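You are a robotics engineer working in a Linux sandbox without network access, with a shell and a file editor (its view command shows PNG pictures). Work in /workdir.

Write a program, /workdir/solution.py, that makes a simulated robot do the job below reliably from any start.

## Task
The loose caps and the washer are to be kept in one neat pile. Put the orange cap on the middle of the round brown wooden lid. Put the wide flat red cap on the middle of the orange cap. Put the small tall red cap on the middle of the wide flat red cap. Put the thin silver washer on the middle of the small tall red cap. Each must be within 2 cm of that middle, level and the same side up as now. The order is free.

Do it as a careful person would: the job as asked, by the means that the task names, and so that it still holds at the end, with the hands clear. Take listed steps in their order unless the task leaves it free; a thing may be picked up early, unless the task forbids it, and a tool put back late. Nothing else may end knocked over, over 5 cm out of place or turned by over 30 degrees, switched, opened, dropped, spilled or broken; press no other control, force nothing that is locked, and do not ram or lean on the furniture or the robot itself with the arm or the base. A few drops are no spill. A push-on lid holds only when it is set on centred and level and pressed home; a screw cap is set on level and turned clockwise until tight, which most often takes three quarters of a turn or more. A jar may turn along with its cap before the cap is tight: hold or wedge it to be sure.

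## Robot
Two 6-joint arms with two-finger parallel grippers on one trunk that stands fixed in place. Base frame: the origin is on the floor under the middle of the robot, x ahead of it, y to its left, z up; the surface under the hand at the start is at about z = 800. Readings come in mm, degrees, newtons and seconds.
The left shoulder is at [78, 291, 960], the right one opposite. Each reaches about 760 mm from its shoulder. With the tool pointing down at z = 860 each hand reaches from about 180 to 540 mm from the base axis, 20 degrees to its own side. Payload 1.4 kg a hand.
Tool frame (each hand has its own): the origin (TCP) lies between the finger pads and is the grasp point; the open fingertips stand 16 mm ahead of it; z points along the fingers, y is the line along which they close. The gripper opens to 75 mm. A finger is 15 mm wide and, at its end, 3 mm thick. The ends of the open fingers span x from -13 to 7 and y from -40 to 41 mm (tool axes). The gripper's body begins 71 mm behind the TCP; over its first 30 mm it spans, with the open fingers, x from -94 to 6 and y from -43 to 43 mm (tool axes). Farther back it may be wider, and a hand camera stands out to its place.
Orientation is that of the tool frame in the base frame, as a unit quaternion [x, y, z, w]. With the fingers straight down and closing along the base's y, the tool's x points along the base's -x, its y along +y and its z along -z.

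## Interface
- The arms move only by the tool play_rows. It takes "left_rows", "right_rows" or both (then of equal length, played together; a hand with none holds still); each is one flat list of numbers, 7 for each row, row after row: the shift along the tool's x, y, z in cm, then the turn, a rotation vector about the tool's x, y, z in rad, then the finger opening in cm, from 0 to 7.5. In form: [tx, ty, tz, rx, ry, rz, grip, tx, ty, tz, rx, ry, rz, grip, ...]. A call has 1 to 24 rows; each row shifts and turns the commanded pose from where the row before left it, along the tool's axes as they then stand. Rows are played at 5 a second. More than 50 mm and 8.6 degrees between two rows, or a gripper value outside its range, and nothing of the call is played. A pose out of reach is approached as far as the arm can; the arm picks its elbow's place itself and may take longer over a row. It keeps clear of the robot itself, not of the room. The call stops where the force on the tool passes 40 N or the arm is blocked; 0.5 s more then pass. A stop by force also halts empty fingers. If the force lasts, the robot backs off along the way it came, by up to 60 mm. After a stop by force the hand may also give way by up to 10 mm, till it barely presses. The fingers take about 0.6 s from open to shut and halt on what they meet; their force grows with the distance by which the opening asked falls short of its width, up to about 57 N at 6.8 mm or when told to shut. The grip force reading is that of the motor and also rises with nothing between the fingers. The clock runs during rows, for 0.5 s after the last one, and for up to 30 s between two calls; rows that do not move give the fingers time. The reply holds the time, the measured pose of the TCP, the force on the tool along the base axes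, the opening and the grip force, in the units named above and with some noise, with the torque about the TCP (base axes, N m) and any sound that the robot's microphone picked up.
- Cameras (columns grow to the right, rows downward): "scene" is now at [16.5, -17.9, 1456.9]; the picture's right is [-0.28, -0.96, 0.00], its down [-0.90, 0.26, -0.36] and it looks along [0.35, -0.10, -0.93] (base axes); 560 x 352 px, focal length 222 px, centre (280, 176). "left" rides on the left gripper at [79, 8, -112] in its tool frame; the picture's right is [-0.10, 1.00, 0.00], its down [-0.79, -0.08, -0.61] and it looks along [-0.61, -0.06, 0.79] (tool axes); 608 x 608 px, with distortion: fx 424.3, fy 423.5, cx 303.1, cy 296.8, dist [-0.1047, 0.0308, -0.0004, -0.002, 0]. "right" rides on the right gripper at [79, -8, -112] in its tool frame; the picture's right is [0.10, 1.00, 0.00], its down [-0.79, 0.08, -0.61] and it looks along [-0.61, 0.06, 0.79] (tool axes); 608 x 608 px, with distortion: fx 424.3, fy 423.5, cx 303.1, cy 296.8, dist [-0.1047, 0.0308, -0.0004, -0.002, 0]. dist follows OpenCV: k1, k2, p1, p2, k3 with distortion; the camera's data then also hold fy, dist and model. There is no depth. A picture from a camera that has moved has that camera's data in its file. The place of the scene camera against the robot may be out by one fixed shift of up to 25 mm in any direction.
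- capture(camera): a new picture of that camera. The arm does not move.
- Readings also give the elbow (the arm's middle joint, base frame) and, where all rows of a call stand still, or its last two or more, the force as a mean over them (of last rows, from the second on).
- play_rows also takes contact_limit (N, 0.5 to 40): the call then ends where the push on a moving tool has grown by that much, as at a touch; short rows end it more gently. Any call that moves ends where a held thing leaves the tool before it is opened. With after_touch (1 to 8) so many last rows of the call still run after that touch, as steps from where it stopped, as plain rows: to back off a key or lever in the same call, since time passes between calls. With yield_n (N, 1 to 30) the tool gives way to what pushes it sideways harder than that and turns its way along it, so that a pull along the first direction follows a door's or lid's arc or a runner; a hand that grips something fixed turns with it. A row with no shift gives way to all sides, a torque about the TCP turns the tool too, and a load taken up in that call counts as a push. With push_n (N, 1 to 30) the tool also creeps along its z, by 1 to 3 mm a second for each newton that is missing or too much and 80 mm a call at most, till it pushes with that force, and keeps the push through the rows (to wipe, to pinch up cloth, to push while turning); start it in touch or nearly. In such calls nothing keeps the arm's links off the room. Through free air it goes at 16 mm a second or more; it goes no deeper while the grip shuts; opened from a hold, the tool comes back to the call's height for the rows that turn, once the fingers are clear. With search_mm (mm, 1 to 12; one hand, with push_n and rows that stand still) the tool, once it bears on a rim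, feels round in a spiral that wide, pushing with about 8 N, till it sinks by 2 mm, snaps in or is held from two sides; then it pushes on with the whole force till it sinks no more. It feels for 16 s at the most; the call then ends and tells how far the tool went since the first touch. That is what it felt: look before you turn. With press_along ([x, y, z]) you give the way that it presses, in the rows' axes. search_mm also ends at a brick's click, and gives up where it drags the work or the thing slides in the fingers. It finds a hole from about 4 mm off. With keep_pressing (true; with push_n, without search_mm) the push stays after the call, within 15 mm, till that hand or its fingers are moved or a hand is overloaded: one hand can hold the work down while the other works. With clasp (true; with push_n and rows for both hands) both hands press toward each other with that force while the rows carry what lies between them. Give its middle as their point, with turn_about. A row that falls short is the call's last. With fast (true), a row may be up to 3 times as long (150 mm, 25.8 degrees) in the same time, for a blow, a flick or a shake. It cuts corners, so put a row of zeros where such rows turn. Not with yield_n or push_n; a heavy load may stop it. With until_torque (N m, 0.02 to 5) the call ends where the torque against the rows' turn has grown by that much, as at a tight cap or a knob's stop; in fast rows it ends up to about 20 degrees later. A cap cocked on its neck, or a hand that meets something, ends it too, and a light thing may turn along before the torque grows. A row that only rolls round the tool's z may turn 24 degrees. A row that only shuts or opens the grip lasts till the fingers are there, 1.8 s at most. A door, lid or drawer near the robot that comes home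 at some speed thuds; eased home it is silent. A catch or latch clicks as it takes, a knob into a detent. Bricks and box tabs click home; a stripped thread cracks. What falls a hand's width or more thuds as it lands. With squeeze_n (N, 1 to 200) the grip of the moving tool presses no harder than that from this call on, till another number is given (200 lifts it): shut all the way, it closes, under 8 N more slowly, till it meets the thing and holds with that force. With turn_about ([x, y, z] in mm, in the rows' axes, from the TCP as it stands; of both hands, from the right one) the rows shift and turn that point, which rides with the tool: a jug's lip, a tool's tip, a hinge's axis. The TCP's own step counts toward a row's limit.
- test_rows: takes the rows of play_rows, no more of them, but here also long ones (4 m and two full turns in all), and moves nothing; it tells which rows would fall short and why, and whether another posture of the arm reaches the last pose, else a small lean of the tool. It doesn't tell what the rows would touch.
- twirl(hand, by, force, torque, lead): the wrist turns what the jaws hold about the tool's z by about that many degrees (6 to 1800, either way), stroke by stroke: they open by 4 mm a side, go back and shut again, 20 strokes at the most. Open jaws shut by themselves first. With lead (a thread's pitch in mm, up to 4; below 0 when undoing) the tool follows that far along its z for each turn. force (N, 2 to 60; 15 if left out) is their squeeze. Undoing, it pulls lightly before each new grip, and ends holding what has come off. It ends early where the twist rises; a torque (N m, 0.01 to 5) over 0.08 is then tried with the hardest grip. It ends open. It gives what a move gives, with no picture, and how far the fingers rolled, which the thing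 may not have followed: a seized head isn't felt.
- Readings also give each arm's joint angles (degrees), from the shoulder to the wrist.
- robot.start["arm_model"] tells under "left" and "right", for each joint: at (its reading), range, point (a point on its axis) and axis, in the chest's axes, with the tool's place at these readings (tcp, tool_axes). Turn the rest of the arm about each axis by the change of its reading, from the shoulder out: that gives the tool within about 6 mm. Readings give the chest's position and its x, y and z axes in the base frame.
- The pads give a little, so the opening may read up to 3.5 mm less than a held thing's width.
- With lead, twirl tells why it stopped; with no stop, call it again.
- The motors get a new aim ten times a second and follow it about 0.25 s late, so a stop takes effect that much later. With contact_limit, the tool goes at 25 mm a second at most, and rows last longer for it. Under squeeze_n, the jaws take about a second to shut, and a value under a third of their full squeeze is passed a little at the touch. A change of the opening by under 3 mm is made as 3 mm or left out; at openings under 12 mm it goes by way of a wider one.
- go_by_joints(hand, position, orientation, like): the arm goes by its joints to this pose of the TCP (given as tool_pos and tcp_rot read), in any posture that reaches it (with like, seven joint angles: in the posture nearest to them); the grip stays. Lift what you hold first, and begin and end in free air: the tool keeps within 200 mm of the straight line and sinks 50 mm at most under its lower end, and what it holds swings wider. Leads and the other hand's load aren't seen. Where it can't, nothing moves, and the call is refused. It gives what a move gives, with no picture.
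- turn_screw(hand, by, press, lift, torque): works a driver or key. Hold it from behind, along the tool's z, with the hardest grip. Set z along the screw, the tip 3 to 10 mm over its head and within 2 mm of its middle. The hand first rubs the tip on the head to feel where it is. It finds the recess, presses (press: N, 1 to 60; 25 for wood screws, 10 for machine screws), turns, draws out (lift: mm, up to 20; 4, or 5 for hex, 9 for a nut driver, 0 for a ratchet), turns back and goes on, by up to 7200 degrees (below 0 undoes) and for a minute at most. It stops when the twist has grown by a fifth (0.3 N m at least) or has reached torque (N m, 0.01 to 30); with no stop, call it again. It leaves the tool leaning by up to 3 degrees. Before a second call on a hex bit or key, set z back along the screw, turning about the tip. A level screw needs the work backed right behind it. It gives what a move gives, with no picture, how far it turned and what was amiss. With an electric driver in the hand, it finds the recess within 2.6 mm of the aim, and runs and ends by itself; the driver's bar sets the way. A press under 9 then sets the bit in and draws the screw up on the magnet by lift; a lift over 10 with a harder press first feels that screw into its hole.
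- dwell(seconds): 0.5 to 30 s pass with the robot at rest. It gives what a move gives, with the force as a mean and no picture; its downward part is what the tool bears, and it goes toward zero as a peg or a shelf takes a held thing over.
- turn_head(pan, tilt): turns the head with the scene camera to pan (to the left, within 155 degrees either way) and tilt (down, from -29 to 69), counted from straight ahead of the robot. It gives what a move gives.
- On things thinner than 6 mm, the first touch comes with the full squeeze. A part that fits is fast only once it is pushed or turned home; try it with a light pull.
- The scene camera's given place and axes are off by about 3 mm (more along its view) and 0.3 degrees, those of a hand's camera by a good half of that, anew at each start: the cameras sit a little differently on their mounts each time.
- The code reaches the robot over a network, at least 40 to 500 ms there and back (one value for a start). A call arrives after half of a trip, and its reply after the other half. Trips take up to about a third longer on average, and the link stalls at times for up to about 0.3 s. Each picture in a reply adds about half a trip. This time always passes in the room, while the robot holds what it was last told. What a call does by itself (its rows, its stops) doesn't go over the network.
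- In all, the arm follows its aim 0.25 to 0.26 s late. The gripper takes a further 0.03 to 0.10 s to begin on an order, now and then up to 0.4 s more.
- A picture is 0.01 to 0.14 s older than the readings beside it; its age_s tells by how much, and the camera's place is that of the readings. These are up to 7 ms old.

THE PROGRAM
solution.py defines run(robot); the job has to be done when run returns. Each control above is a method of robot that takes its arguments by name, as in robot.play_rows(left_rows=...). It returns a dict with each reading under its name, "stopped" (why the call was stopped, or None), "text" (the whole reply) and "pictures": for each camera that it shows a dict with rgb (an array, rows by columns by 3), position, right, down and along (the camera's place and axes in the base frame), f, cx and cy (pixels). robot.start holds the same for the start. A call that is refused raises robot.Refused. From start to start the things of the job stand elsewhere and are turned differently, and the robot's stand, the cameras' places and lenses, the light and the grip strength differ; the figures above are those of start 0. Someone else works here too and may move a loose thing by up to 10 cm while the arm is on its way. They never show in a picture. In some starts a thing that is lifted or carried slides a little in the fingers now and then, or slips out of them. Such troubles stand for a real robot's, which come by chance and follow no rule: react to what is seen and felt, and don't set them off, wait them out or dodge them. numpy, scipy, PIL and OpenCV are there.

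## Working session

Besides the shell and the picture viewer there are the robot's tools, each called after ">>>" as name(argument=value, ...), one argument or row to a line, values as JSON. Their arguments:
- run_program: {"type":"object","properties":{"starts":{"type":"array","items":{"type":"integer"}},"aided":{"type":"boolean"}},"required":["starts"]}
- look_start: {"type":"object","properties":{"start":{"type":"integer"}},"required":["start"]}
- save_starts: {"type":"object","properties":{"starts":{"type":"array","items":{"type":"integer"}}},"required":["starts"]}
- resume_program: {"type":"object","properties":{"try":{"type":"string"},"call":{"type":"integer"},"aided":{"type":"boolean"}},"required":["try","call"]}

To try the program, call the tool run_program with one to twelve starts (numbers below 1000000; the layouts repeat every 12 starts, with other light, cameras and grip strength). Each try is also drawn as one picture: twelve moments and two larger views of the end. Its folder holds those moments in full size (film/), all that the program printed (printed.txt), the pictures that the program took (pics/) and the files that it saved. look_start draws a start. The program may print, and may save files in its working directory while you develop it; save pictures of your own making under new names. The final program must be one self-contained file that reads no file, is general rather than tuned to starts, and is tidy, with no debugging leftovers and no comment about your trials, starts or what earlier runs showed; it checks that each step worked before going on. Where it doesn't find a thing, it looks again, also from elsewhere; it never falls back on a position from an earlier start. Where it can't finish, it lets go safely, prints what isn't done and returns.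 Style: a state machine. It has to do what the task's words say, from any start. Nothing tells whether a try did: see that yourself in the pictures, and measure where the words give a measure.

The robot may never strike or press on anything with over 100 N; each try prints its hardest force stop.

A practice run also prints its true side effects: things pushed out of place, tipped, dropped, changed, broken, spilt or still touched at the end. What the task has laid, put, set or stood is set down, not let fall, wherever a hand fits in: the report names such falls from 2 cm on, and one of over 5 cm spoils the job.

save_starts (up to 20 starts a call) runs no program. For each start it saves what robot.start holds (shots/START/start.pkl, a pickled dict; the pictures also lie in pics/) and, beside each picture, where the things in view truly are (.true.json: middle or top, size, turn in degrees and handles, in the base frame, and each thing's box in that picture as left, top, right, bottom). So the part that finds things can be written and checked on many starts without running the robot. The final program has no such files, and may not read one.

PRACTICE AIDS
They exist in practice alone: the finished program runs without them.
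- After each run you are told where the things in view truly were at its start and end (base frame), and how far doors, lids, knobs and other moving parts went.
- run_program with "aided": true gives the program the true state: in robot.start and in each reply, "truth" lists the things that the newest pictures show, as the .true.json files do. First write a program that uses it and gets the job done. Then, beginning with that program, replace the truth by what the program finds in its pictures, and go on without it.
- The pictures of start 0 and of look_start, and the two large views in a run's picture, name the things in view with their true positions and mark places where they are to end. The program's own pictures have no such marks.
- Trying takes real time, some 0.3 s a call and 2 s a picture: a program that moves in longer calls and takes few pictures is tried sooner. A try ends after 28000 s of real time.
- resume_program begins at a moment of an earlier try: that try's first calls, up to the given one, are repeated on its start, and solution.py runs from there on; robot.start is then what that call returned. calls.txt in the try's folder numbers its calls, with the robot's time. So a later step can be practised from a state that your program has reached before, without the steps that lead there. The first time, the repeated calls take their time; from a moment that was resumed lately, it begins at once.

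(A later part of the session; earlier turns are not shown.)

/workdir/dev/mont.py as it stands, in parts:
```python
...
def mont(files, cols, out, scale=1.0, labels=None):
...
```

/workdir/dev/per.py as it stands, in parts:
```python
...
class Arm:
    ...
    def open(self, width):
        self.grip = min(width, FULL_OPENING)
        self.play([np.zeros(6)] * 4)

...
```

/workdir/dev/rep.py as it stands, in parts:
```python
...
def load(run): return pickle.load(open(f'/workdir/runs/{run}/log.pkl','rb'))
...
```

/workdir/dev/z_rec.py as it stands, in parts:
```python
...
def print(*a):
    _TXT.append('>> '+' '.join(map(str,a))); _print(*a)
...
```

```bash
cd /workdir; cat dev/d_job.py; cat dev/z_rec.py; cat dev/build.sh; cat dev/rep.py
```

```text
# ----------------------------------------------------------- the state machine

class State(Enum):
    SURVEY = auto()     # find the things with the head camera
    SEARCH = auto()     # look for a missing thing with the hand cameras
    CHOOSE = auto()     # decide which thing goes where next
    APPROACH = auto()   # bring a hand near the thing and measure the hand's tilt
    GRASP = auto()      # line the fingers up, grip and lift
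    CARRY = auto()      # take the thing to where it is to go
    SET_DOWN = auto()   # line it up, lower it till it touches, let go
    INSPECT = auto()    # measure a stack as it now stands
    RECOVER = auto()    # get clear after a mishap
    FINISH = auto()     # clear the hands and report


class Job:
    MAX_STATES = 200
    MAX_GRASPS = 10     # for each thing
    MAX_SEARCHES = 3    # for each thing
    CENTRED = 8.0       # a cap is set down again if it is farther from the middle
    ACCEPTED = 16.0     # the same for the washer, and for a cap that bears another
    HOP = 110.0         # over a shorter way the washer goes just up and across

    def __init__(self, robot):
        self.robot = robot
        self.troubles = (Mishap, robot.Refused)
        self.arms = [Arm(robot, side) for side in SIDES]
        self.places = {}                       # thing -> foot, as last seen; not while it is held
        self.laid = set()                      # things that lie on their base
        self.checked = set()                   # those of them that were seen there
        self.abandoned = set()
        self.clutter = np.empty((0, 3))        # points of the bench that are taken by something else
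        self.false_leads = defaultdict(list)   # thing -> places where a hand camera found none
        self.grasps, self.searches = Counter(), Counter()

        self.thing = ORANGE                    # the thing being worked on
        self.mark, self.offset = LID, None     # its goal: a thing (or None) and the way from there
        self.origin = None                     # where it was picked up
        self.load = None                       # its foot in the tool frame while it is held
        self.lean, self.rot = None, None       # the hand's attitude: an index into LEANS, and in full

    def run(self):
        state = State.SURVEY
        for _ in range(self.MAX_STATES):
            if state is State.FINISH:
                break
            try:
                state = getattr(self, state.name.lower())()
            except self.troubles as trouble:
                print(f"{self.thing.name}: {trouble}")
                state = State.RECOVER
        self.finish()

    # ---- what is where

    def stack(self, thing):
        """The things that lie on each other together with this one, from below."""
        low = high = PILE.index(thing)
        while PILE[low] in self.laid:
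            low -= 1
        while high + 1 < len(PILE) and PILE[high + 1] in self.laid:
            high += 1
        return PILE[low:high + 1]

    def riders(self, thing):
        stack = self.stack(thing)
        return stack[stack.index(thing) + 1:]

    def top_of(self, thing):
        return self.places[thing] + thing.height * UP

    def off_centre(self, thing):
        return apart(self.places[thing], self.places[BASE[thing]])

    def is_done(self, thing):
        if thing not in self.laid:
            return False
        easily_moved = thing is not WASHER and set(self.riders(thing)) <= {WASHER}
        return self.off_centre(thing) <= (self.CENTRED if easily_moved else self.ACCEPTED)

    def put_at(self, thing, foot):
        """Notes a thing's place; the rest of its stack goes along."""
        shift = foot - self.places.get(thing, foot)
        self.places.update({part: self.places.get(part, foot) + shift for part in self.stack(thing)})

    def forget(self, thing):
        """Drops what is known of a thing and of those on it."""
        for part in (thing, *self.riders(thing)):
            self.places.pop(part, None)
            self.laid.discard(part)

    def obstacles(self, height=-np.inf):
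        """The things that reach above a height and do not go along with the present one."""
        moving = (self.thing, *self.riders(self.thing))
        return [(thing, foot) for thing, foot in self.places.items()
                if thing not in moving and foot[2] + thing.height > height + 4]

    def free_spot(self, near):
        """A place on the bench with room for the present thing, as near to a point as may be."""
        spots = bench_grid(WORK_MIDDLE, SPOT_REACH, 5.0).reshape(-1, 3)
        cost = apart(spots, near) + 0.15 * apart(spots, WORK_MIDDLE)
        for other, foot in self.obstacles():
            needed = self.thing.radius + other.radius + 24 + (self.top_of(other)[2] - BENCH_Z) / 2
            cost += 4 * (needed - apart(spots, foot)).clip(0)
        cost += 3 * cKDTree(self.clutter).query_ball_point(spots, self.thing.radius + 30, return_length=True)
        return spots[cost.argmin()]

    def goal(self):
        """Where the foot of the present thing is to go."""
        return self.offset if self.mark is None else self.places[self.mark] + self.offset

    def goes_on_base(self):
        return self.mark is BASE[self.thing]

    def hops(self, start):
        """Whether the present thing is the washer, with its cap on the bench right beside it."""
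        return (self.thing is WASHER and self.mark is TALL and on_bench(start)
                and on_bench(self.places[TALL]) and apart(start, self.places[TALL]) < self.HOP)

    # ---- looking

    def cover(self, view, thing):
        """The pixels in which other things may hide a thing's outline or blend with it."""
        covered = np.zeros(view.hidden.shape, bool)
        for colour in {LID: ("orange", "red"), ORANGE: ("red",)}.get(thing, ()):
            covered |= grow(view.signals[colour] > 0.5, 3)
        bodies = [surface(other, foot) for other, foot in self.places.items()
                  if other is not thing and other.colour == thing.colour]
        if self.load is not None and thing is not self.thing:
            bodies.append(surface(self.thing, view.tool_pos + view.tool_rot @ self.load))
        return covered | view.shadow(bodies)

    def sight_stack(self, view, thing, reach):
        """Measures the stack to which a thing belongs; returns the parts that were seen."""
        stack = self.stack(thing)
        for anchor in (ORANGE, LID) if stack[:2] == (LID, ORANGE) else stack[:1]:
            foot = locate(view, anchor, self.places[anchor], reach, self.cover(view, anchor))
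            if foot is not None:
                break
        else:
            return set()
        self.put_at(anchor, foot)
        seen = {anchor}
        for part in stack:
            if part is not anchor:
                foot = locate(view, part, self.places[part], 24, self.cover(view, part), 1.5)
                if foot is not None:
                    self.places[part] = foot
                    seen.add(part)
        return seen

    def sight_load(self, view):
        """Measures where the held thing now sits in the fingers."""
        sighting = fit(view, self.thing, view.tool_pos + view.tool_rot @ self.load, (4, 1.5, 4),
                       self.cover(view, self.thing), level_axes(view.tool_rot), span=8, slack=self.thing.give)
        if sighting.good:
            self.load = (sighting.foot - view.tool_pos) @ view.tool_rot

    def find(self, view, thing, near, reach):
        """Looks for a thing on each wider thing nearby and on the bench; tells whether it was found."""
        bearers = [other for other in PILE[:PILE.index(thing)][::-1]
                   if other in self.places and apart(self.places[other], near) < reach + other.radius]
        for bottom in {self.stack(bearer)[0] for bearer in bearers}:
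            self.sight_stack(view, bottom, 45)
        for bearer in (*bearers, None):
            if bearer is None:
                foot = locate(view, thing, np.r_[near[:2], BENCH_Z], reach)
            else:
                foot = locate(view, thing, self.top_of(bearer), bearer.radius, self.cover(view, thing), 2.0)
            if foot is not None:
                if bearer is not BASE.get(thing):
                    self.laid.discard(thing)
                elif thing is WASHER:
                    self.laid.add(thing)
                self.put_at(thing, foot)
                return True
        return False

    # ---- moving about

    def travel(self, pos, rot):
        """Moves the working arm straight across, over whatever stands in the way; a load is kept low."""
        arm = self.arm
        share = np.linspace(0, 1, 25)[:, None]
        positions = arm.pos + share * (pos - arm.pos)
        rots = turn(share * turn_between(arm.rot, rot)) @ arm.rot
        if self.load is None:
            hanging, spread, speed = 18, 10, 170
            positions[:, 2] = positions[:, 2].clip(BENCH_Z + 70 + hanging)
        else:
            hanging, spread, speed = -(arm.rot @ self.load)[2], self.thing.radius, 120
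            positions[:, 2] = BENCH_Z + 32 + hanging
        lift = np.zeros(len(positions))
        for other, foot in self.places.items():
            beside, above, radii = hand_gaps(positions, rots, arm.width, other, foot)
            lift = np.maximum(lift, (22 + radii - above - (beside - radii - 35).clip(0)).max(axis=1))
            beside = apart(positions, foot) - other.radius - spread
            above = positions[:, 2] - hanging - self.top_of(other)[2]
            lift = np.maximum(lift, 22 - above - (beside - 35).clip(0))
        positions[:, 2] += lift
        arm.follow([*zip(positions, rots), (pos, rot)], speed)

    def park(self, arm):
        """Takes an empty hand out of the head camera's sight and the other hand's way."""
        pos = np.array([250, 430 * arm.sign, BENCH_Z + 200])
        if np.linalg.norm(arm.pos - pos) > 30:
            self.arm, arm.grip = arm, FULL_OPENING
            self.travel(pos, attitude(25 * arm.sign, 15))

    def use(self, arm):
        for other in self.arms:
            if other is not arm:
                self.park(other)
        self.arm = arm

    def set_down_points(self, rot):
        landmark = self.goal() if self.mark is None else self.top_of(self.mark)
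        return place_points(self.thing, self.goal(), rot, landmark)

    def rate_set_down(self, arm):
        goal = self.goal()
        return rate_attitudes(arm, self.set_down_points, self.thing.opening, goal, self.obstacles(goal[2]))

    def plan(self, arms):
        """Settles on the attitude that serves best to pick the thing up and to set it down.

        Returns the arm for it, or None if none of them can do both.
        """
        thing, foot, options = self.thing, self.places[self.thing], []
        for arm in arms:
            pick, rots = rate_attitudes(arm, partial(pick_points, thing, foot, sign=arm.sign),
                                        thing.opening, foot, self.obstacles(foot[2]))
            place, _ = self.rate_set_down(arm)
            if not self.hops(foot):
                place = place.min(axis=1, keepdims=True)
            cost = pick + place + LEANS[:, None] * (2.0 if thing is WASHER else 1.0)
            best = np.unravel_index(cost.argmin(), cost.shape)
            options.append((cost[best], arm, best[0], rots[best]))
        cost, arm, lean, rot = min(options, key=lambda option: option[0])
        if np.isinf(cost):
            return None
        self.lean, self.rot = lean, rot
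        return arm

    def check_hold(self):
        if not self.arm.holds(self.thing):
            raise Mishap("it slipped out of the fingers")

    def let_go(self):
        """Opens the fingers from around the thing that they have set down, and rises clear."""
        thing, arm = self.thing, self.arm
        self.load = None
        if not thing.tip_height:
            arm.rise(1.5)
        arm.open(2 * thing.radius + 12)
        arm.rise(thing.height - thing.tip_height + 20)

    # ---- states

    def survey(self):
        for arm in self.arms:
            self.park(arm)
        self.robot.turn_head(pan=0, tilt=60)
        view = View(self.robot.capture(camera="scene")["pictures"]["scene"]).balance()
        for thing in PILE:
            if thing in self.laid:
                continue
            covered = self.cover(view, LID) if thing is LID else None
            for foot, score in candidates(view, thing, WORK_MIDDLE, WORK_REACH, covered):
                if score > 0.7 and sum(apart(foot, lead) < 30 for lead in self.false_leads[thing]) < 2:
                    self.put_at(thing, foot)
                    break
        self.clutter = find_clutter(view, view.shadow([surface(*item) for item in self.places.items()], pad=6))
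        self.checked.clear()
        return State.CHOOSE

    def search(self):
        thing = self.thing
        self.searches[thing] += 1
        if self.searches[thing] > self.MAX_SEARCHES:
            self.abandoned.add(thing)
            return State.CHOOSE
        last_seen = (self.false_leads[thing] or [WORK_MIDDLE])[-1]
        spots = bench_grid(WORK_MIDDLE, (140, 350), 140).reshape(-1, 3)
        for spot in spots[apart(spots, last_seen).argsort()]:
            self.use(self.arms[0] if spot[1] > 0 else self.arms[1])
            rot = attitude(self.arm.yaw_towards(spot), 20)
            self.travel(spot - 200 * rot[:, 2], rot)
            if self.find(self.arm.look(), thing, spot, 130):
                return State.CHOOSE
        self.false_leads[thing].clear()
        return State.SURVEY

    def choose(self):
        unchecked = [thing for thing in PILE if thing in self.laid - self.checked]
        if unchecked:
            self.thing = self.stack(unchecked[0])[-1]
            return State.INSPECT
        waiting = [thing for thing in ORDER
                   if not self.is_done(thing) and not {thing, BASE[thing]} & self.abandoned]
        if not waiting:
            return State.FINISH
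        thing = waiting[0]
        for self.thing in (BASE[thing], thing):
            if self.thing not in self.places:
                return State.SEARCH

        self.mark, self.offset = BASE[thing], BASE[thing].height * UP
        in_the_way = [rider for rider in self.riders(thing) if rider is not WASHER]
        if in_the_way:
            self.thing = in_the_way[-1]
            self.mark, self.offset = None, self.free_spot(self.places[thing])
        elif thing is WASHER and not self.hops(self.places[WASHER]):
            self.thing, washer = TALL, self.places[WASHER]
            spot = self.free_spot(washer)
            if on_bench(self.places[TALL]) and apart(self.places[TALL], spot) < 45:
                self.thing = WASHER
            else:
                self.mark, self.offset = WASHER, spot - washer
        if self.grasps[self.thing] >= self.MAX_GRASPS:
            self.abandoned.add(thing)
            return State.CHOOSE
        return State.APPROACH

    def approach(self):
        thing, expected = self.thing, self.places[self.thing]
        arm = self.plan(self.arms)
        if arm is None:
            self.mark, self.offset = None, self.free_spot(WORK_MIDDLE)
            arm = self.plan(self.arms)
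        if arm is None:
            return self.lose_track("it is out of reach")
        self.use(arm)
        arm.grip = thing.opening
        side = arm.sign * (-1) ** len(self.false_leads[thing])
        self.travel(pick_points(thing, expected, self.rot, side)[0], self.rot)
        far_view = arm.look()
        was_laid = thing in self.laid
        if not self.find(far_view, thing, expected, 130):
            return self.lose_track("it is not where it was")
        foot = self.places[thing]
        if apart(foot, expected) > 45 or was_laid != (thing in self.laid):
            self.checked -= {thing, *self.riders(thing)}
            return State.CHOOSE

        arm.follow([(pick_points(thing, foot, self.rot, arm.sign)[1], self.rot)])
        view = arm.look()
        arm.learn_tilt(far_view, view, np.r_[foot[:2], min(foot[2], BENCH_Z + 8)])
        foot = locate(view, thing, foot, 20, self.cover(view, thing))
        if foot is None:
            return State.APPROACH
        self.put_at(thing, foot)
        if self.hops(foot):
            self.sight_stack(view, self.mark, 45) or self.sight_stack(far_view, self.mark, 45)
        self.plan([arm])
        return State.GRASP

    def lose_track(self, why):
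        print(f"{self.thing.name}: {why}")
        self.false_leads[self.thing].append(self.places[self.thing])
        self.forget(self.thing)
        return State.SURVEY

    def grasp(self):
        thing, arm, rot = self.thing, self.arm, self.rot
        self.grasps[thing] += 1
        foot = self.places[thing]
        tip_height = thing.tip_height if on_bench(foot) else 0.4 * thing.height
        for _ in range(5):
            arm.follow([(pick_points(thing, foot, rot, arm.sign)[2], rot)], speed=80)
            view = arm.look()
            foot = locate(view, thing, foot, 15, self.cover(view, thing))
            if foot is None:
                arm.rise(30)
                return State.APPROACH
            self.put_at(thing, foot)
            if arm.is_over(grip_point(foot, rot, tip_height)):
                break

        if thing.height > 18:
            arm.lower(grip_point(foot, rot, thing.height - 10), rot)
        if tip_height > 4:
            arm.lower(grip_point(foot, rot, tip_height), rot)
        else:
            level = grip_point(foot, rot, 0)
            arm.follow([(level + 7 * UP, rot)], speed=50)
            if not arm.feel_down(level[2] - 12, press=3.5) or arm.pos[2] > level[2] + 7:
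                raise Mishap("the fingers did not meet the bench where it should be")
            foot = foot + (arm.pos[2] - level[2]) * UP
            if thing.tip_height:
                arm.rise(thing.tip_height)
        if apart(arm.pos, grip_point(foot, rot, tip_height)) > 5:
            raise Mishap("the fingers did not get around it")

        arm.shut(thing.squeeze)
        if not arm.holds(thing):
            raise Mishap(f"the fingers shut to {arm.width:.0f} mm")
        self.origin, self.load = foot, (foot - arm.pos) @ arm.rot * (1, 0, 1)
        self.laid.discard(thing)
        for part in self.stack(thing):
            del self.places[part]
        arm.rise(thing.hover + 3)
        self.check_hold()
        self.sight_load(arm.look())
        return State.CARRY

    def carry(self):
        arm, goal = self.arm, self.goal()
        if self.hops(self.origin):
            arm.rise(goal[2] + self.thing.hover - (arm.pos + arm.rot @ self.load)[2])
            return State.SET_DOWN
        costs, rots = self.rate_set_down(arm)
        if np.isinf(costs[self.lean].min()):
            raise Mishap("its goal is out of reach")
        self.rot = rots[self.lean, costs[self.lean].argmin()]
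        self.travel(self.set_down_points(self.rot)[0], self.rot)
        self.check_hold()
        view = arm.look()
        self.sight_load(view)
        if self.mark is not None and not self.sight_stack(view, self.mark, 130):
            raise Mishap(f"the {self.mark.name} is not in sight")
        return State.CARRY if apart(self.goal(), goal) > 45 else State.SET_DOWN

    def set_down(self):
        thing, arm, rot = self.thing, self.arm, self.rot
        for _ in range(5):
            arm.follow([(self.goal() + thing.hover * UP - rot @ self.load, rot)], speed=80)
            self.check_hold()
            view = arm.look()
            self.sight_load(view)
            if self.goes_on_base() and not self.sight_stack(view, self.mark, 30):
                raise Mishap(f"the {self.mark.name} is not in sight")
            down = self.goal() - arm.rot @ self.load
            if arm.is_over(down):
                break
        arm.follow([(down + 4 * UP, rot)], speed=50)
        touched = arm.feel_down(down[2] - 12, press=2.0)
        self.check_hold()
        if not touched or arm.pos[2] > down[2] + 9 or apart(arm.pos, down) > 5:
            raise Mishap("it did not come to rest where it should")

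        self.places[thing] = np.r_[(arm.pos + arm.rot @ self.load)[:2], self.goal()[2]]
        for rider in self.riders(thing):
            self.places[rider] = self.top_of(BASE[rider])
        if self.goes_on_base():
            self.laid.add(thing)
        self.checked -= set(self.stack(thing))
        self.let_go()
        return State.SURVEY if self.mark is None else State.CHOOSE

    def inspect(self):
        top, stack = self.thing, self.stack(self.thing)
        self.use(self.nearer_arm(self.places[top]))
        arm, seen = self.arm, set()
        arm.grip = FULL_OPENING
        for aside in (0, 20, -20):
            rot = attitude(arm.yaw_towards(self.places[top]) + aside, 20)
            self.travel(self.top_of(top) + 55 * UP - 50 * heading(rot), rot)
            seen |= self.sight_stack(arm.look(), top, 60)
            if top in seen:
                self.checked |= set(stack)
                return State.CHOOSE
        missing = stack[1 + max((stack.index(part) for part in seen), default=-1)]
        print(f"{missing.name}: it is not where it was put")
        self.forget(missing)
        return State.SURVEY

    def nearer_arm(self, point):
        """The arm that is at a point already, or else the one on its side."""
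        if apart(self.arm.pos, point) < 100:
            return self.arm
        return self.arms[0] if point[1] > 0 else self.arms[1]

    def recover(self):
        thing, arm = self.thing, self.arm
        if self.load is not None and arm.holds(thing):
            arm.rise(thing.hover)
            self.mark, self.offset = None, self.free_spot(self.origin)
            return State.CARRY
        if self.load is not None:
            self.forget(thing)
            self.places[thing] = np.r_[(arm.pos + arm.rot @ self.load)[:2], BENCH_Z]
            self.load = None
        arm.open(thing.opening)
        arm.rise(40)
        return State.SURVEY

    def finish(self):
        if self.load is not None:
            self.forget(self.thing)
            with suppress(*self.troubles):
                self.travel(self.free_spot(self.origin) + 20 * UP - self.rot @ self.load, self.rot)
            with suppress(*self.troubles):
                self.arm.feel_down(BENCH_Z, press=2.0)
            with suppress(*self.troubles):
                self.let_go()
        for arm in self.arms:
            with suppress(*self.troubles):
                self.park(arm)
        for thing, base in BASE.items():
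            if self.is_done(thing) and thing in self.checked:
                print(f"The {thing.name} lies {self.off_centre(thing):.0f} mm from the middle of the {base.name}.")
            else:
                print(f"Not done: the {thing.name} is not on the middle of the {base.name}.")


def run(robot):
    Job(robot).run()


# ======== development recorder ========
import pickle as _pk, traceback as _tb, builtins as _bi
_LOG=[]; _TXT=[]
_print=_bi.print
def print(*a):
    _TXT.append('>> '+' '.join(map(str,a))); _print(*a)
def _note(*a): _TXT.append(' '.join(str(np.round(x,1)) if isinstance(x,(np.ndarray,float)) else str(x) for x in a))
class _Proxy:
    def __init__(s,r): s._r=r; s.start=r.start; s.Refused=r.Refused; _LOG.append(('start',{},dict(r.start)))
    def __getattr__(s,n):
        f=getattr(s._r,n)
        def g(**k):
            o=f(**k); d=dict(o)
            if 'pictures' in d: d['pictures']={c:dict(p) for c,p in d['pictures'].items()}
            _LOG.append((n,k,d))
            if n=='play_rows':
                h='left' if 'left_rows' in k else 'right'
                _note(f"  #{len(_LOG)-1} t{o['t']} {h[0]} n{len(k[h+'_rows'])//7}",o[h+'_tool_pos'],'w',o[h+'_grip_width'],'gf',o[h+'_grip_force'],'Fz',o[h+'_contact_force'][2],[l[:110] for l in o['text'].split('\n') if not l.startswith(('left_','right_','chest','head','t:','left joints','right joints'))] or '')
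            else: _note(f"  #{len(_LOG)-1} {n}",k)
            return o
        return g
def _trace(cls,name,fmt):
    f=getattr(cls,name)
    def g(self,*a,**k):
        o=f(self,*a,**k); _note(*fmt(self,a,k,o)); return o
    setattr(cls,name,g)
_trace(Arm,'follow',lambda s,a,k,o:('      err',s.pos-a[0][-1][0],np.degrees(turn_between(a[0][-1][1],s.rot)),'TOUCH' if o else ''))
_trace(Arm,'learn_tilt',lambda s,a,k,o:('    tilt',o,np.degrees(s.offsets@s.joint_axes),'mount',s.mount_shift))
_trace(Job,'plan',lambda s,a,k,o:('    plan',None) if o is None else ('    plan',o.side,'lean',LEANS[s.lean],'yaw',float(np.degrees(np.arctan2(*heading(s.rot)[1::-1]))),'goal',s.goal(),s.mark and s.mark.name))
_trace(Job,'sight_load',lambda s,a,k,o:('    load',s.load))
_trace(Job,'sight_stack',lambda s,a,k,o:('    stack',a[1].name,'seen',[t.name for t in PILE if t in o]))
for _s in State:
    if _s is not State.FINISH: _trace(Job,_s.name.lower(),lambda s,a,k,o,_s=_s:(f'== {_s.name} -> {o.name} [{s.thing.name}]',))
_look=Arm.look
def _lk(self):
    v=_look(self); j=_JOB[0]
    _LOG[-1][2]['ctx']=dict(tilt=self.tilt_at(self.joint_axes),mount=v.tool_rot.T@(v.pos-v.tool_pos),places={t.name:p.copy() for t,p in j.places.items()},load=j.load,thing=j.thing.name,laid=[t.name for t in j.laid],state=_tb.extract_stack()[-2].name)
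    return v
Arm.look=_lk
_JOB=[]; _init=Job.__init__
def _in(self,r): _JOB[:]=[self]; _init(self,r)
Job.__init__=_in
_fit=fit
def fit(view,thing,guess,*a,**k):
    o=_fit(view,thing,guess,*a,**k); _note('    fit',thing.name.split()[-3 if 'red' in thing.name else 0],o.foot,'d',o.foot-guess,f'{o.seen:.2f} {o.agreed:.2f}'); return o
_run=run
def run(robot):
    try: _run(_Proxy(robot))
    except Exception: _TXT.append(_tb.format_exc()); raise
    finally:
        open('trace.txt','w').write('\n'.join(_TXT)+'\n'); _pk.dump(_LOG,open('log.pkl','wb'))
cd /workdir
cat dev/a_head.py dev/b_vision.py dev/c_arm.py dev/d_job.py > dev/clean.py
cp dev/clean.py dev/per.py
if [ "$1" = clean ]; then cp dev/clean.py solution.py; else cat dev/clean.py dev/z_rec.py > solution.py; fi
python3 -c "import ast;ast.parse(open('solution.py').read())"
"""replay a recorded try offline with the present code (as far as calls agree in kind)"""
import sys,pickle; sys.path.insert(0,'/workdir/dev')
from per import *
import per
from mont import mont
np.set_printoptions(suppress=True,linewidth=220,precision=1)
def load(run): return pickle.load(open(f'/workdir/runs/{run}/log.pkl','rb'))
def reading(L,i):
    while 'left_tool_pos' not in L[i][2]: i-=1
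    return L[i][2]
def view(L,i,tilt=(0,0,0),mount=None):
    h=L[i][1]['camera']; pic=L[i][2]['pictures'][h]
    if h=='scene': return View(pic).balance()
    r=reading(L,i); R=Rotation.from_quat(r[h+'_tcp_rot']).as_matrix(); P=np.array(r[h+'_tool_pos'])
    if mount is None:
        mount=np.array([79,8*SIDES[h],-112])-R.T@(pic['position']-P)
    return HandView(pic,P,R,turn(np.radians(tilt)),np.array(mount),r[h+'_grip_width']).balance()
def img(L,i): return L[i][2]['pictures'][L[i][1]['camera']]['rgb'][...,::-1].copy()
def draw(im,v,thing,foot,col=(0,255,0),axes=np.eye(3),s=1):
    px,_=outline(v,surface(thing,foot,axes))
    for p in px: cv2.circle(im,tuple(((p+.5)*s-.5).round().astype(int).tolist()),1,col,-1)
    return im
BY={t.name:t for t in PILE}; SZ={130:LID,66:ORANGE,53:FLAT,40:TALL,24:WASHER}
class _R: Refused=RuntimeError
def ctx(L,i):
    """the view and a Job in the state it had at look i"""
    c=L[i][2]['ctx']; h=L[i][1]['camera']; pic=L[i][2]['pictures'][h]; r=reading(L,i)
    R=Rotation.from_quat(r[h+'_tcp_rot']).as_matrix(); P=np.array(r[h+'_tool_pos'])
    v=HandView(pic,P,R,c['tilt'],c['mount']-R.T@(pic['position']-P),r[h+'_grip_width']).balance()
    rb=_R(); rb.start=L[0][2]; j=Job(rb); j.places={BY[k]:p.copy() for k,p in c['places'].items()}
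    j.load=None if c['load'] is None else c['load'].copy(); j.thing=BY[c['thing']]; j.laid={BY[n] for n in c['laid']} if 'laid' in c else set(PILE[1:c['built']]); j.arm=j.arms[h=='right']
    return v,j
def looks(L,state=None,thing=None):
    return [i for i,(n,k,o) in enumerate(L) if 'ctx' in o and (state is None or o['ctx']['state'] in state) and (thing is None or o['ctx']['thing']==thing.name)]
def truth(L,i):
    T={}
    for n,k,o in L[:i+1]:
        for t in o.get('truth') or []:
            if t['name'] in('lid','wooden lid','tin cap','washer') and int(t['size'][0]) in SZ:
                th=SZ[int(t['size'][0])]; T[th]=np.r_[t['centre'][:2],t['centre'][2]-t['size'][2]/2]
    return T
def rowpath(L,i):
    """commanded poses of call i, started from the reading before it"""
    k=L[i][1]; h='left' if 'left_rows' in k else 'right'; r=reading(L,i-1)
    R=Rotation.from_quat(r[h+'_tcp_rot']).as_matrix(); P=np.array(r[h+'_tool_pos']); Ps=[P]; Rs=[R]
    for row in np.reshape(k[h+'_rows'],(-1,7)):
        P=P+R@row[:3]*10; R=R@turn(row[3:6]); Ps.append(P); Rs.append(R)
    return np.array(Ps),np.array(Rs)
```

```bash
cd /workdir; cat dev/t11.py; echo ------; cat dev/tl.py; echo -----; cat dev/t18.py; echo ----; cat dev/t19.py; echo; ls shots | head -30; cat dev/mont.py
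```

```text
from rep import *
import json,glob
for s in range(12):
    st=pickle.load(open(f'/workdir/shots/{s}/start.pkl','rb'))
    T={}
    for f in glob.glob(f'/workdir/shots/{s}/pics/*.true.json'):
        d=json.load(open(f)); d=d if isinstance(d,list) else d.get('things',d)
        for t in d:
            if t['name'] in('lid','wooden lid','tin cap','washer') and int(t['size'][0]) in SZ:
                T[SZ[int(t['size'][0])]]=np.r_[t['centre'][:2],800.]
    rb=type('R',(),{})(); rb.start=st; j=Job(rb); j.places=T; j.thing=WASHER
    if len(T)<5: print(s,'missing',[t.name for t in PILE if t not in T]); continue
    out=[]
    for arm in j.arms:
        pick,_=rate_attitudes(arm,pick_points,WASHER,T[WASHER],j.obstacles(800))
        place,_=rate_attitudes(arm,place_points,WASHER,j.goal(),j.obstacles(822))
        c=pick+place+LEANS*2.; out.append(f'{arm.side} lean {LEANS[c.argmin()]} cost {c.min():.0f} minlean {LEANS[np.isfinite(c)][:1]}')
    print(s,*[T[t][:2] for t in PILE],out)
------
import sys,pickle,numpy as np
N={130:'LID',66:'ORANGE',53:'FLAT',40:'TALL',24:'WASHER'}
for run in sys.argv[1:]:
    L=pickle.load(open(f'/workdir/runs/{run}/log.pkl','rb')); last={}; print(run)
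    for i,(n,k,o) in enumerate(L):
        for t in o.get('truth') or []:
            if t['name'] in('lid','wooden lid','tin cap','washer') and int(t['size'][0]) in N:
                nm=N[int(t['size'][0])]; st=(*t['centre'],t.get('tilt'),t['yaw'])
                if nm not in last or np.abs(np.subtract(st,last[nm]))[:4].max()>=1:
                    print(f'  #{i} {nm}',st); last[nm]=st
-----
import sys,re,glob,collections,numpy as np
R=collections.defaultdict(list)
for f in sorted(sum([glob.glob(f'/workdir/runs/{p}_*/trace.txt') for p in sys.argv[1:]],[])):
    lines=open(f).read().split('\n')
    for n,l in enumerate(lines):
        if l.startswith('== SET_DOWN ->') and 'CARRY' not in l:
            k=n
            while 'capture' not in lines[k]: k-=1
            seg=lines[k:n]; calls=[(i,x) for i,x in enumerate(seg) if x.startswith('  #') and ' w ' in x]
            vec=lambda s:np.array(eval(re.search(r'\[.*?\]',s).group(0).replace('[ ','[').replace(' ]',']').replace(',',' ').split('[')[1].rstrip(']').strip().replace('   ',' ').replace('  ',' ').replace('  ',' ').replace(' ',',')))
            down=vec(calls[0][1])-vec(seg[calls[0][0]+1])-(0,0,4)
            ease=[x for i,x in calls if ' n1 ' in x and not seg[i+1].strip().startswith('err')][0]
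            R[l.split('[')[1][:9]].append(vec(ease)-down)
for k,v in R.items():
    v=np.array(v); print(k,len(v),'z',np.sort(v[:,2]).round().astype(int).tolist(),'xy max',np.sort(np.hypot(v[:,0],v[:,1]))[-4:].round(1))
----
from rep import *
from dataclasses import replace
data=[]
for s in (0,1,2,6,9,10):
    L=load(f'011_start{s}')
    ii=[i for i in looks(L,thing=TALL,state=('approach','grasp')) if 'washer' in L[i][2]['ctx']['laid'] and L[i][2]['ctx']['load'] is None][:3]
    for i in ii:
        v,j=ctx(L,i); f=locate(v,TALL,j.places[TALL],60); w=locate(v,WASHER,f+22*UP,20); T=truth(L,i)
        data.append((v,f,w,T[WASHER]-T[TALL]))
for r,h,b in ((20,22,2),(19.8,22,2),(19.6,22,2),(19.8,21.7,2),(19.8,22,2.6),(19.6,22,1.5),(19.7,21.6,2)):
    t=replace(TALL,radius=r,height=h,bevel=b,roughness=0.05); o=[]
    for v,f,w,d in data:
        s=fit(v,t,f,(50,50,20),v.shadow([surface(WASHER,w)],2)); e=(w-s.foot-d)@level_axes(v.tool_rot); o.append([*e,s.agreed*100])
    o=np.array(o); print(r,h,b,o.mean(0),o.std(0))
# lid: relative to the orange on it
data=[]
for run in [f'011_start{s}' for s in (0,1,2,6,9,10)]+[f'008_start{s}' for s in range(4,12)]+[f'010_start{s}' for s in (100,103,108,110)]:
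    L=load(run)
    for i in looks(L,state=('inspect',))[:1]:
        v,j=ctx(L,i); j.sight_stack(v,LID,60); T=truth(L,i)
        data.append((v,j.places[LID],j.places[ORANGE],T[ORANGE]-T[LID],j.cover(v,LID)))
for r,u,b in ((64.5,20,4),(64.5,10,4),(64.5,2,4),(65.5,20,4),(65.5,10,4),(63.5,10,4),(65,14,2)):
    t=replace(LID,radius=r,underside=u,bevel=b); o=[]
    for v,f,w,d,c in data:
        s=fit(v,t,np.r_[f[:2],w[2]-38],(50,50,1.5),c); e=(w-s.foot-d)@level_axes(v.tool_rot); o.append([*e,s.agreed*100])
    o=np.array(o); print(r,u,b,o.mean(0),o.std(0))

0
1
10
11
12
13
14
15
16
17
18
19
2
3
4
5
6
7
8
9
import sys, cv2, numpy as np
def mont(files, cols, out, scale=1.0, labels=None):
    ims=[cv2.imread(f) if isinstance(f,str) else f for f in files]
    h=max(i.shape[0] for i in ims); w=max(i.shape[1] for i in ims)
    rows=(len(ims)+cols-1)//cols
    M=np.zeros((rows*h,cols*w,3),np.uint8)
    for k,i in enumerate(ims):
        i=i.copy()
        lab=labels[k] if labels else (files[k][-32:] if isinstance(files[k],str) else str(k))
        cv2.putText(i,lab,(4,16),0,0.55,(0,255,255),1,cv2.LINE_AA)
        M[(k//cols)*h:(k//cols)*h+i.shape[0],(k%cols)*w:(k%cols)*w+i.shape[1]]=i
    if scale!=1: M=cv2.resize(M,None,fx=scale,fy=scale,interpolation=cv2.INTER_AREA)
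    cv2.imwrite(out,M)
if __name__=='__main__':
    mont(sys.argv[4:],int(sys.argv[2]),sys.argv[1],float(sys.argv[3]))
```

```bash
cd /workdir; grep -v "^    fit\|      err" runs/011_start0/trace.txt | cut -c1-200 | head -230
```

```text
  #1 t3.4 l n13 [248.9, 430.7, 998.9] w 75.1 gf 0.2 Fz -2.1 
  #2 t7.1 r n15 [249.8, -430.4, 999.5] w 75.1 gf 0.1 Fz -2.6 
  #3 turn_head {'pan': 0, 'tilt': 60}
  #4 capture {'camera': 'scene'}
== SURVEY -> CHOOSE [orange cap]
== CHOOSE -> APPROACH [orange cap]
    plan right lean 15 yaw 14.1 goal [303.  57. 838.] wooden lid
  #5 t16.6 r n19 [478.0, -107.7, 969.1] w 75.1 gf 0.1 Fz -3.4 
  #6 capture {'camera': 'right'}
  #7 t18.8 r n5 [491.4, -43.7, 905.8] w 75.1 gf 0.1 Fz -2.6 
  #8 capture {'camera': 'right'}
    tilt True [-3.8 -1.2  0. ] mount [1.  0.3 2.3]
    plan right lean 20 yaw 29.7 goal [303.  57. 838.] wooden lid
== APPROACH -> GRASP [orange cap]
  #9 t22.0 r n5 [497.9, -50.9, 864.1] w 75.1 gf 0.1 Fz 0.1 
  #10 capture {'camera': 'right'}
  #11 t23.6 r n2 [500.4, -50.9, 853.4] w 75.1 gf 0.0 Fz -0.3 
  #12 t25.1 r n4 [501.4, -50.3, 836.9] w 75.1 gf 0.2 Fz 2.0 
  #13 t26.1 r n1 [500.5, -50.7, 833.5] w 75.1 gf 0.0 Fz 1.3 
  #14 t29.1 r n6 [500.9, -50.4, 830.9] w 62.2 gf 7.6 Fz 1.5 
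  #15 t30.2 r n2 [498.6, -51.5, 841.9] w 62.2 gf 7.4 Fz -2.8 
  #16 capture {'camera': 'right'}
    load [ 9.5 -0.  27.9]
== GRASP -> CARRY [orange cap]
  #17 t35.4 r n19 [299.5, 50.0, 917.3] w 62.2 gf 6.9 Fz -2.2 
  #18 capture {'camera': 'right'}
    load [ 8.5 -0.2 29.7]
    stack wooden lid seen ['wooden lid']
== CARRY -> SET_DOWN [orange cap]
  #19 t37.5 r n4 [308.2, 66.7, 889.5] w 62.2 gf 7.2 Fz 0.2 
  #20 capture {'camera': 'right'}
    load [ 8.6 -0.3 29.4]
    stack wooden lid seen ['wooden lid']
  #21 t39.4 r n3 [309.3, 67.0, 875.8] w 62.2 gf 6.7 Fz 1.8 
  #22 t40.3 r n1 [309.5, 67.2, 871.5] w 62.2 gf 7.2 Fz 1.6 
  #23 t41.3 r n1 [309.5, 67.3, 870.4] w 62.2 gf 7.0 Fz 4.3 
  #24 t42.2 r n1 [309.6, 67.2, 870.6] w 62.2 gf 7.3 Fz 2.6 
  #25 t43.9 r n4 [309.6, 67.1, 870.3] w 75.1 gf 0.1 Fz 1.3 
  #26 t45.9 r n6 [309.8, 68.2, 918.3] w 75.1 gf 0.1 Fz -1.8 
== SET_DOWN -> CHOOSE [orange cap]
== CHOOSE -> INSPECT [orange cap]
  #27 t47.2 r n3 [282.3, 26.1, 941.6] w 75.1 gf 0.0 Fz -0.3 
  #28 capture {'camera': 'right'}
    stack orange cap seen ['wooden lid', 'orange cap']
== INSPECT -> CHOOSE [orange cap]
== CHOOSE -> APPROACH [wide flat red cap]
    plan left lean 5 yaw -15.8 goal [312.   67.1 885.6] orange cap
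  #29 t54.0 r n24 [251.5, -429.5, 998.4] w 75.1 gf 0.2 Fz -2.4 
  #30 t57.4 l n13 [436.3, 239.6, 932.9] w 69.9 gf 0.1 Fz -2.0 
  #31 capture {'camera': 'left'}
    stack wooden lid seen []
  #32 t59.4 l n4 [437.2, 196.6, 870.5] w 69.9 gf 0.2 Fz 0.9 
  #33 capture {'camera': 'left'}
    tilt True [ 0.3  0.5 -0. ] mount [-1.5 -1.2  0.4]
    plan left lean 5 yaw -15.2 goal [312.   67.1 885.6] orange cap
== APPROACH -> GRASP [wide flat red cap]
  #34 t62.3 l n4 [440.9, 197.4, 836.5] w 69.9 gf 0.1 Fz 0.6 
  #35 capture {'camera': 'left'}
  #36 t64.2 l n3 [440.5, 198.5, 822.0] w 69.9 gf 0.0 Fz 1.2 
  #37 t65.2 l n1 [441.4, 198.7, 818.0] w 69.9 gf 0.0 Fz 1.1 
  #38 t66.1 l n1 [441.3, 198.5, 816.1] w 69.9 gf 0.0 Fz 3.2 
  #39 t67.1 l n1 [441.2, 198.4, 816.0] w 69.9 gf 0.1 Fz 3.8 
  #40 t68.0 l n1 [441.2, 198.4, 816.3] w 69.9 gf 0.1 Fz 2.8 
  #41 t71.1 l n6 [441.4, 198.9, 816.2] w 51.4 gf 16.3 Fz 2.3 
  #42 t72.3 l n2 [437.7, 199.7, 827.7] w 51.4 gf 16.5 Fz -2.2 
  #43 capture {'camera': 'left'}
    load [ 1.1 -0.3 18. ]
== GRASP -> CARRY [wide flat red cap]
  #44 t77.3 l n18 [317.6, 63.1, 953.1] w 51.4 gf 15.7 Fz -2.0 
  #45 capture {'camera': 'left'}
    load [ 1.2 -1.1 17.9]
    stack orange cap seen ['wooden lid', 'orange cap']
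== CARRY -> SET_DOWN [wide flat red cap]
  #46 t79.4 l n4 [311.3, 58.6, 919.3] w 51.4 gf 16.3 Fz 1.9 
  #47 capture {'camera': 'left'}
    load [ 1.6 -0.9 17.8]
    stack orange cap seen ['wooden lid', 'orange cap']
  #48 t81.1 l n2 [310.3, 60.7, 906.3] w 51.4 gf 16.3 Fz 1.0 
  #49 t82.0 l n1 [310.0, 60.9, 902.3] w 51.4 gf 16.0 Fz 1.7 
  #50 t83.0 l n1 [310.7, 60.9, 901.4] w 51.4 gf 16.0 Fz 2.3 
  #51 t83.9 l n1 [310.5, 60.8, 901.6] w 51.4 gf 16.5 Fz 1.8 
  #52 t84.9 l n1 [309.7, 61.0, 902.4] w 51.4 gf 16.2 Fz -2.3 
  #53 t86.6 l n4 [310.4, 60.6, 903.6] w 63.6 gf 0.0 Fz -1.2 
  #54 t88.2 l n4 [309.9, 60.9, 933.4] w 63.6 gf 0.0 Fz -3.1 
== SET_DOWN -> CHOOSE [wide flat red cap]
== CHOOSE -> INSPECT [wide flat red cap]
  #55 t90.0 l n5 [274.8, 94.2, 953.6] w 75.1 gf 0.0 Fz 2.4 
  #56 capture {'camera': 'left'}
    stack wide flat red cap seen ['wooden lid', 'orange cap', 'wide flat red cap']
== INSPECT -> CHOOSE [wide flat red cap]
== CHOOSE -> APPROACH [small tall red cap]
    plan right lean 30 yaw 57.9 goal [ 365. -210.  800.] washer
  #57 t96.3 l n21 [247.2, 431.0, 999.6] w 75.1 gf 0.1 Fz -4.3 
  #58 t101.9 r n24 [485.2, 13.3, 932.8] w 57.0 gf 0.1 Fz 1.9 
  #59 t102.8 r n1 [485.6, 13.8, 932.7] w 57.0 gf 0.0 Fz -0.7 
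  #60 capture {'camera': 'right'}
    stack wooden lid seen []
  #61 t105.1 r n5 [470.5, 79.1, 877.1] w 57.0 gf 0.0 Fz -0.8 
  #62 capture {'camera': 'right'}
    tilt True [-3.8 -2.  -0.4] mount [1.  0.6 2.3]
    plan right lean 30 yaw 58.2 goal [ 365. -210.  800.] washer
== APPROACH -> GRASP [small tall red cap]
  #63 t107.7 r n4 [477.5, 93.2, 850.4] w 57.0 gf 0.1 Fz -0.5 
  #64 capture {'camera': 'right'}
  #65 t109.8 r n4 [477.6, 92.2, 828.4] w 57.0 gf 0.1 Fz 1.1 
  #66 t110.7 r n1 [478.2, 91.9, 824.8] w 57.0 gf 0.0 Fz 0.8 
  #67 t111.7 r n1 [478.4, 92.1, 822.5] w 57.0 gf 0.2 Fz 1.8 
  #68 t112.6 r n1 [478.5, 91.9, 821.8] w 57.0 gf 0.1 Fz 3.7 
  #69 t113.6 r n1 [478.6, 91.7, 822.2] w 57.0 gf 0.0 Fz 1.8 
  #70 t114.6 r n1 [477.2, 91.2, 824.1] w 57.0 gf 0.1 Fz -0.8 
  #71 t117.7 r n6 [478.6, 91.7, 827.3] w 38.9 gf 14.6 Fz -0.5 
  #72 t118.9 r n2 [478.0, 90.5, 836.8] w 38.9 gf 14.7 Fz -2.8 
  #73 capture {'camera': 'right'}
    load [ 9.   0.1 22. ]
== GRASP -> CARRY [small tall red cap]
  #74 t125.1 r n24 [346.0, -247.6, 856.8] w 38.9 gf 14.3 Fz -1.0 
  #75 t127.0 r n6 [335.1, -277.2, 865.9] w 38.9 gf 14.9 Fz -1.4 
  #76 capture {'camera': 'right'}
    load [ 9.2 -0.4 21.1]
    stack washer seen ['washer']
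== CARRY -> SET_DOWN [small tall red cap]
  #77 t130.5 r n10 [374.9, -198.9, 837.4] w 38.9 gf 14.4 Fz -0.2 
  #78 capture {'camera': 'right'}
    load [ 9.3 -0.6 21.3]
  #79 t132.1 r n2 [374.5, -199.0, 826.1] w 38.9 gf 14.8 Fz 2.1 
  #80 t133.1 r n1 [373.8, -199.3, 823.1] w 38.9 gf 14.1 Fz 4.1 
  #81 t134.0 r n1 [373.8, -199.0, 822.8] w 38.9 gf 14.8 Fz 5.5 
  #82 t134.9 r n1 [373.8, -199.0, 823.2] w 38.9 gf 14.8 Fz 1.7 
  #83 t136.7 r n4 [372.7, -199.2, 821.9] w 51.8 gf 0.1 Fz 0.0 
  #84 t138.2 r n4 [372.6, -199.1, 859.9] w 51.8 gf 0.0 Fz -2.5 
== SET_DOWN -> CHOOSE [small tall red cap]
== CHOOSE -> APPROACH [washer]
    plan right lean 0 yaw 56.0 goal [ 374.4 -196.4  821.4] small tall red cap
  #85 t142.7 r n15 [382.8, -269.5, 925.2] w 39.6 gf 0.1 Fz -1.0 
  #86 capture {'camera': 'right'}
    stack small tall red cap seen ['small tall red cap']
  #87 t144.9 r n4 [338.8, -245.6, 855.9] w 39.6 gf 0.0 Fz -1.0 
  #88 capture {'camera': 'right'}
    tilt True [-3.5 -0.3  2.3] mount [1.  0.6 2.3]
    stack small tall red cap seen ['small tall red cap']
    plan right lean 0 yaw 41.4 goal [ 376.  -198.9  815.9] small tall red cap
== APPROACH -> GRASP [washer]
  #89 t148.0 r n5 [339.2, -242.9, 823.9] w 39.6 gf 0.2 Fz 0.6 
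  #90 capture {'camera': 'right'}
  #91 t149.4 r n1 [341.5, -245.0, 823.6] w 39.6 gf 0.0 Fz -1.0 
  #92 capture {'camera': 'right'}
  #93 t150.9 r n1 [343.2, -244.2, 820.1] w 39.6 gf 0.1 Fz 1.6 
  #94 t151.8 r n1 [342.2, -244.4, 816.7] w 39.6 gf 0.0 Fz 3.0 
  #95 t152.8 r n1 [343.3, -244.1, 814.5] w 39.6 gf 0.0 Fz 3.8 
  #96 t153.7 r n1 [343.4, -244.1, 814.3] w 39.6 gf 0.0 Fz 5.3 
  #97 t154.7 r n1 [343.2, -244.1, 814.7] w 39.6 gf 0.0 Fz 0.6 
  #98 t157.6 r n6 [342.5, -243.5, 814.5] w 22.9 gf 6.6 Fz 3.2 
  #99 t158.7 r n2 [342.2, -244.4, 825.1] w 22.9 gf 6.8 Fz -2.3 
  #100 capture {'camera': 'right'}
    load [ 2.   0.1 17.6]
== GRASP -> CARRY [washer]
  #101 t160.3 r n2 [342.3, -243.9, 842.7] w 22.9 gf 6.9 Fz -1.9 
== CARRY -> SET_DOWN [washer]
  #102 t162.3 r n6 [379.2, -198.2, 843.5] w 22.9 gf 7.5 Fz 0.2 
  #103 capture {'camera': 'right'}
    load [ 1.9  0.  17.6]
    stack small tall red cap seen ['small tall red cap']
  #104 t163.7 r n1 [373.9, -195.7, 840.7] w 22.9 gf 6.7 Fz 1.2 
  #105 capture {'camera': 'right'}
    load [ 1.6 -0.1 18. ]
    stack small tall red cap seen ['small tall red cap']
  #106 t165.2 r n1 [373.2, -196.4, 837.7] w 22.9 gf 6.4 Fz 1.7 
  #107 t166.1 r n1 [373.3, -196.6, 836.5] w 22.9 gf 7.0 Fz 3.2 
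  #108 t167.1 r n1 [373.2, -196.7, 836.7] w 22.9 gf 6.7 Fz 3.2 
  #109 t168.0 r n1 [370.9, -197.2, 838.6] w 22.9 gf 6.4 Fz -0.7 
  #110 t169.7 r n4 [371.8, -196.8, 838.4] w 35.9 gf 0.1 Fz 0.1 
  #111 t171.1 r n3 [372.8, -195.9, 858.6] w 35.9 gf 0.1 Fz -2.5 
== SET_DOWN -> CHOOSE [washer]
== CHOOSE -> INSPECT [washer]
  #112 t174.3 r n12 [324.8, -215.2, 872.3] w 74.7 gf 0.1 Fz 2.1 
  #113 capture {'camera': 'right'}
    stack washer seen ['small tall red cap', 'washer']
== INSPECT -> CHOOSE [washer]
== CHOOSE -> APPROACH [small tall red cap]
    plan right lean 15 yaw 17.5 goal [309.6  58.2 897.3] wide flat red cap
  #114 t177.5 r n5 [367.1, -249.5, 935.1] w 59.9 gf 0.2 Fz -2.0 
  #115 capture {'camera': 'right'}
  #116 t179.6 r n4 [369.9, -201.2, 878.0] w 57.0 gf 0.0 Fz 3.1 
  #117 capture {'camera': 'right'}
    tilt True [-3.7 -0.5  1.3] mount [1.  0.6 2.3]
    plan right lean 15 yaw 17.9 goal [309.6  58.2 897.3] wide flat red cap
== APPROACH -> GRASP [small tall red cap]
  #118 t182.3 r n4 [374.9, -198.8, 843.0] w 57.0 gf 0.0 Fz 1.2 
  #119 capture {'camera': 'right'}
  #120 t184.1 r n3 [375.6, -198.7, 825.5] w 57.0 gf 0.0 Fz 1.7 
  #121 t185.1 r n1 [374.5, -198.2, 820.0] w 57.0 gf 0.0 Fz 2.7 
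  #122 t186.0 r n1 [374.8, -197.8, 817.5] w 57.0 gf 0.0 Fz 4.9 
  #123 t187.0 r n1 [374.8, -197.8, 817.3] w 57.0 gf 0.2 Fz 7.0 
  #124 t187.9 r n1 [374.8, -197.7, 817.7] w 57.0 gf 0.1 Fz 1.9 
  #125 t188.9 r n1 [372.2, -199.0, 819.3] w 57.0 gf 0.1 Fz -3.8 
  #126 t192.0 r n6 [374.7, -197.6, 822.6] w 38.9 gf 14.4 Fz 0.5 
  #127 t193.2 r n2 [374.5, -198.4, 836.8] w 38.9 gf 14.7 Fz -2.5 
  #128 capture {'camera': 'right'}
    load [ 4.8  0.6 25. ]
== GRASP -> CARRY [small tall red cap]
  #129 t199.2 r n23 [306.6, 55.6, 964.6] w 38.9 gf 14.2 Fz -2.2 
  #130 capture {'camera': 'right'}
    load [ 5.2  0.2 24.6]
    stack wide flat red cap seen ['wooden lid', 'orange cap', 'wide flat red cap']
== CARRY -> SET_DOWN [small tall red cap]
  #131 t201.4 r n4 [305.1, 67.8, 936.8] w 38.9 gf 14.5 Fz 2.0 
  #132 capture {'camera': 'right'}
    load [ 4.9  0.4 24.8]
    stack wide flat red cap seen ['wooden lid', 'orange cap', 'wide flat red cap']
  #133 t203.2 r n2 [306.1, 68.9, 924.1] w 38.9 gf 14.4 Fz 3.1 
  #134 t204.2 r n1 [305.7, 69.1, 920.3] w 38.9 gf 14.7 Fz 4.2 
  #135 t205.1 r n1 [306.2, 69.0, 919.3] w 38.9 gf 14.1 Fz 7.3 
  #136 t206.0 r n1 [306.4, 68.9, 919.4] w 38.9 gf 14.5 Fz 3.3 
  #137 t207.8 r n4 [305.8, 68.6, 917.7] w 51.8 gf 0.1 Fz 0.4 
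  #138 t209.3 r n4 [306.2, 68.9, 956.9] w 51.8 gf 0.2 Fz -2.2 
== SET_DOWN -> CHOOSE [small tall red cap]
== CHOOSE -> INSPECT [washer]
  #139 t210.8 r n3 [279.9, 28.8, 974.6] w 74.7 gf 0.0 Fz 1.9 
  #140 capture {'camera': 'right'}
    stack washer seen ['wooden lid', 'orange cap', 'wide flat red cap', 'small tall red cap', 'washer']
== INSPECT -> CHOOSE [washer]
== CHOOSE -> FINISH [washer]
  #141 t217.1 r n24 [249.9, -429.6, 997.4] w 74.7 gf 0.1 Fz -1.5 
>> The orange cap lies 2 mm from the middle of the wooden lid.
>> The wide flat red cap lies 3 mm from the middle of the orange cap.
>> The small tall red cap lies 1 mm from the middle of the wide flat red cap.
>> The washer lies 5 mm from the middle of the small tall red cap.
```

```bash
cd /workdir; ls shots/0/pics; python3 - <<'E'
import sys; sys.path.insert(0,'dev')
from mont import mont
import json,glob,collections
mont([f'shots/{s}/pics/000_scene.png' for s in range(12)],3,'/tmp/m.png',1.0,[str(s) for s in range(12)])
for s in range(12):
    T={}
    for f in glob.glob(f'shots/{s}/pics/*.true.json'):
        d=json.load(open(f)); d=d if isinstance(d,list) else d.get('things',d)
        for t in d: T[(t['name'],tuple(int(x) for x in t['size']))]=[int(x) for x in t['centre'][:2]]
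    print(s,[(k,v) for k,v in T.items() if k[1][0] not in (130,66,53,40,24)])
E
grep -n "short" runs/011_start9/trace.txt | cut -c1-260 | head
```

```text
000_left.json
000_left.png
000_left.true.json
000_right.json
000_right.png
000_right.true.json
000_scene.json
000_scene.png
000_scene.true.json
196:  #77 t120.9 l n7 [305.9, -251.9, 866.2] w 38.5 gf 15.1 Fz 0.5 ['left hand out of reach, approached as far as the arm can: row 7 (row 7: the arm is stretched; short by 4.0 mm ']
206:  #81 t124.2 l n2 [300.3, -239.5, 828.2] w 38.5 gf 15.3 Fz -0.3 ['left hand out of reach, approached as far as the arm can: row 1 (row 1: the arm is stretched; short by 7.0 mm ']
227:  #90 t132.8 l n24 [304.7, -247.9, 863.5] w 38.5 gf 15.4 Fz -1.0 ['left hand out of reach, approached as far as the arm can: row 1 (row 1: the arm is stretched; short by 8.0 mm ']Traceback (most recent call last):
  File "<stdin>", line 9, in <module>
KeyError: 'size'
```

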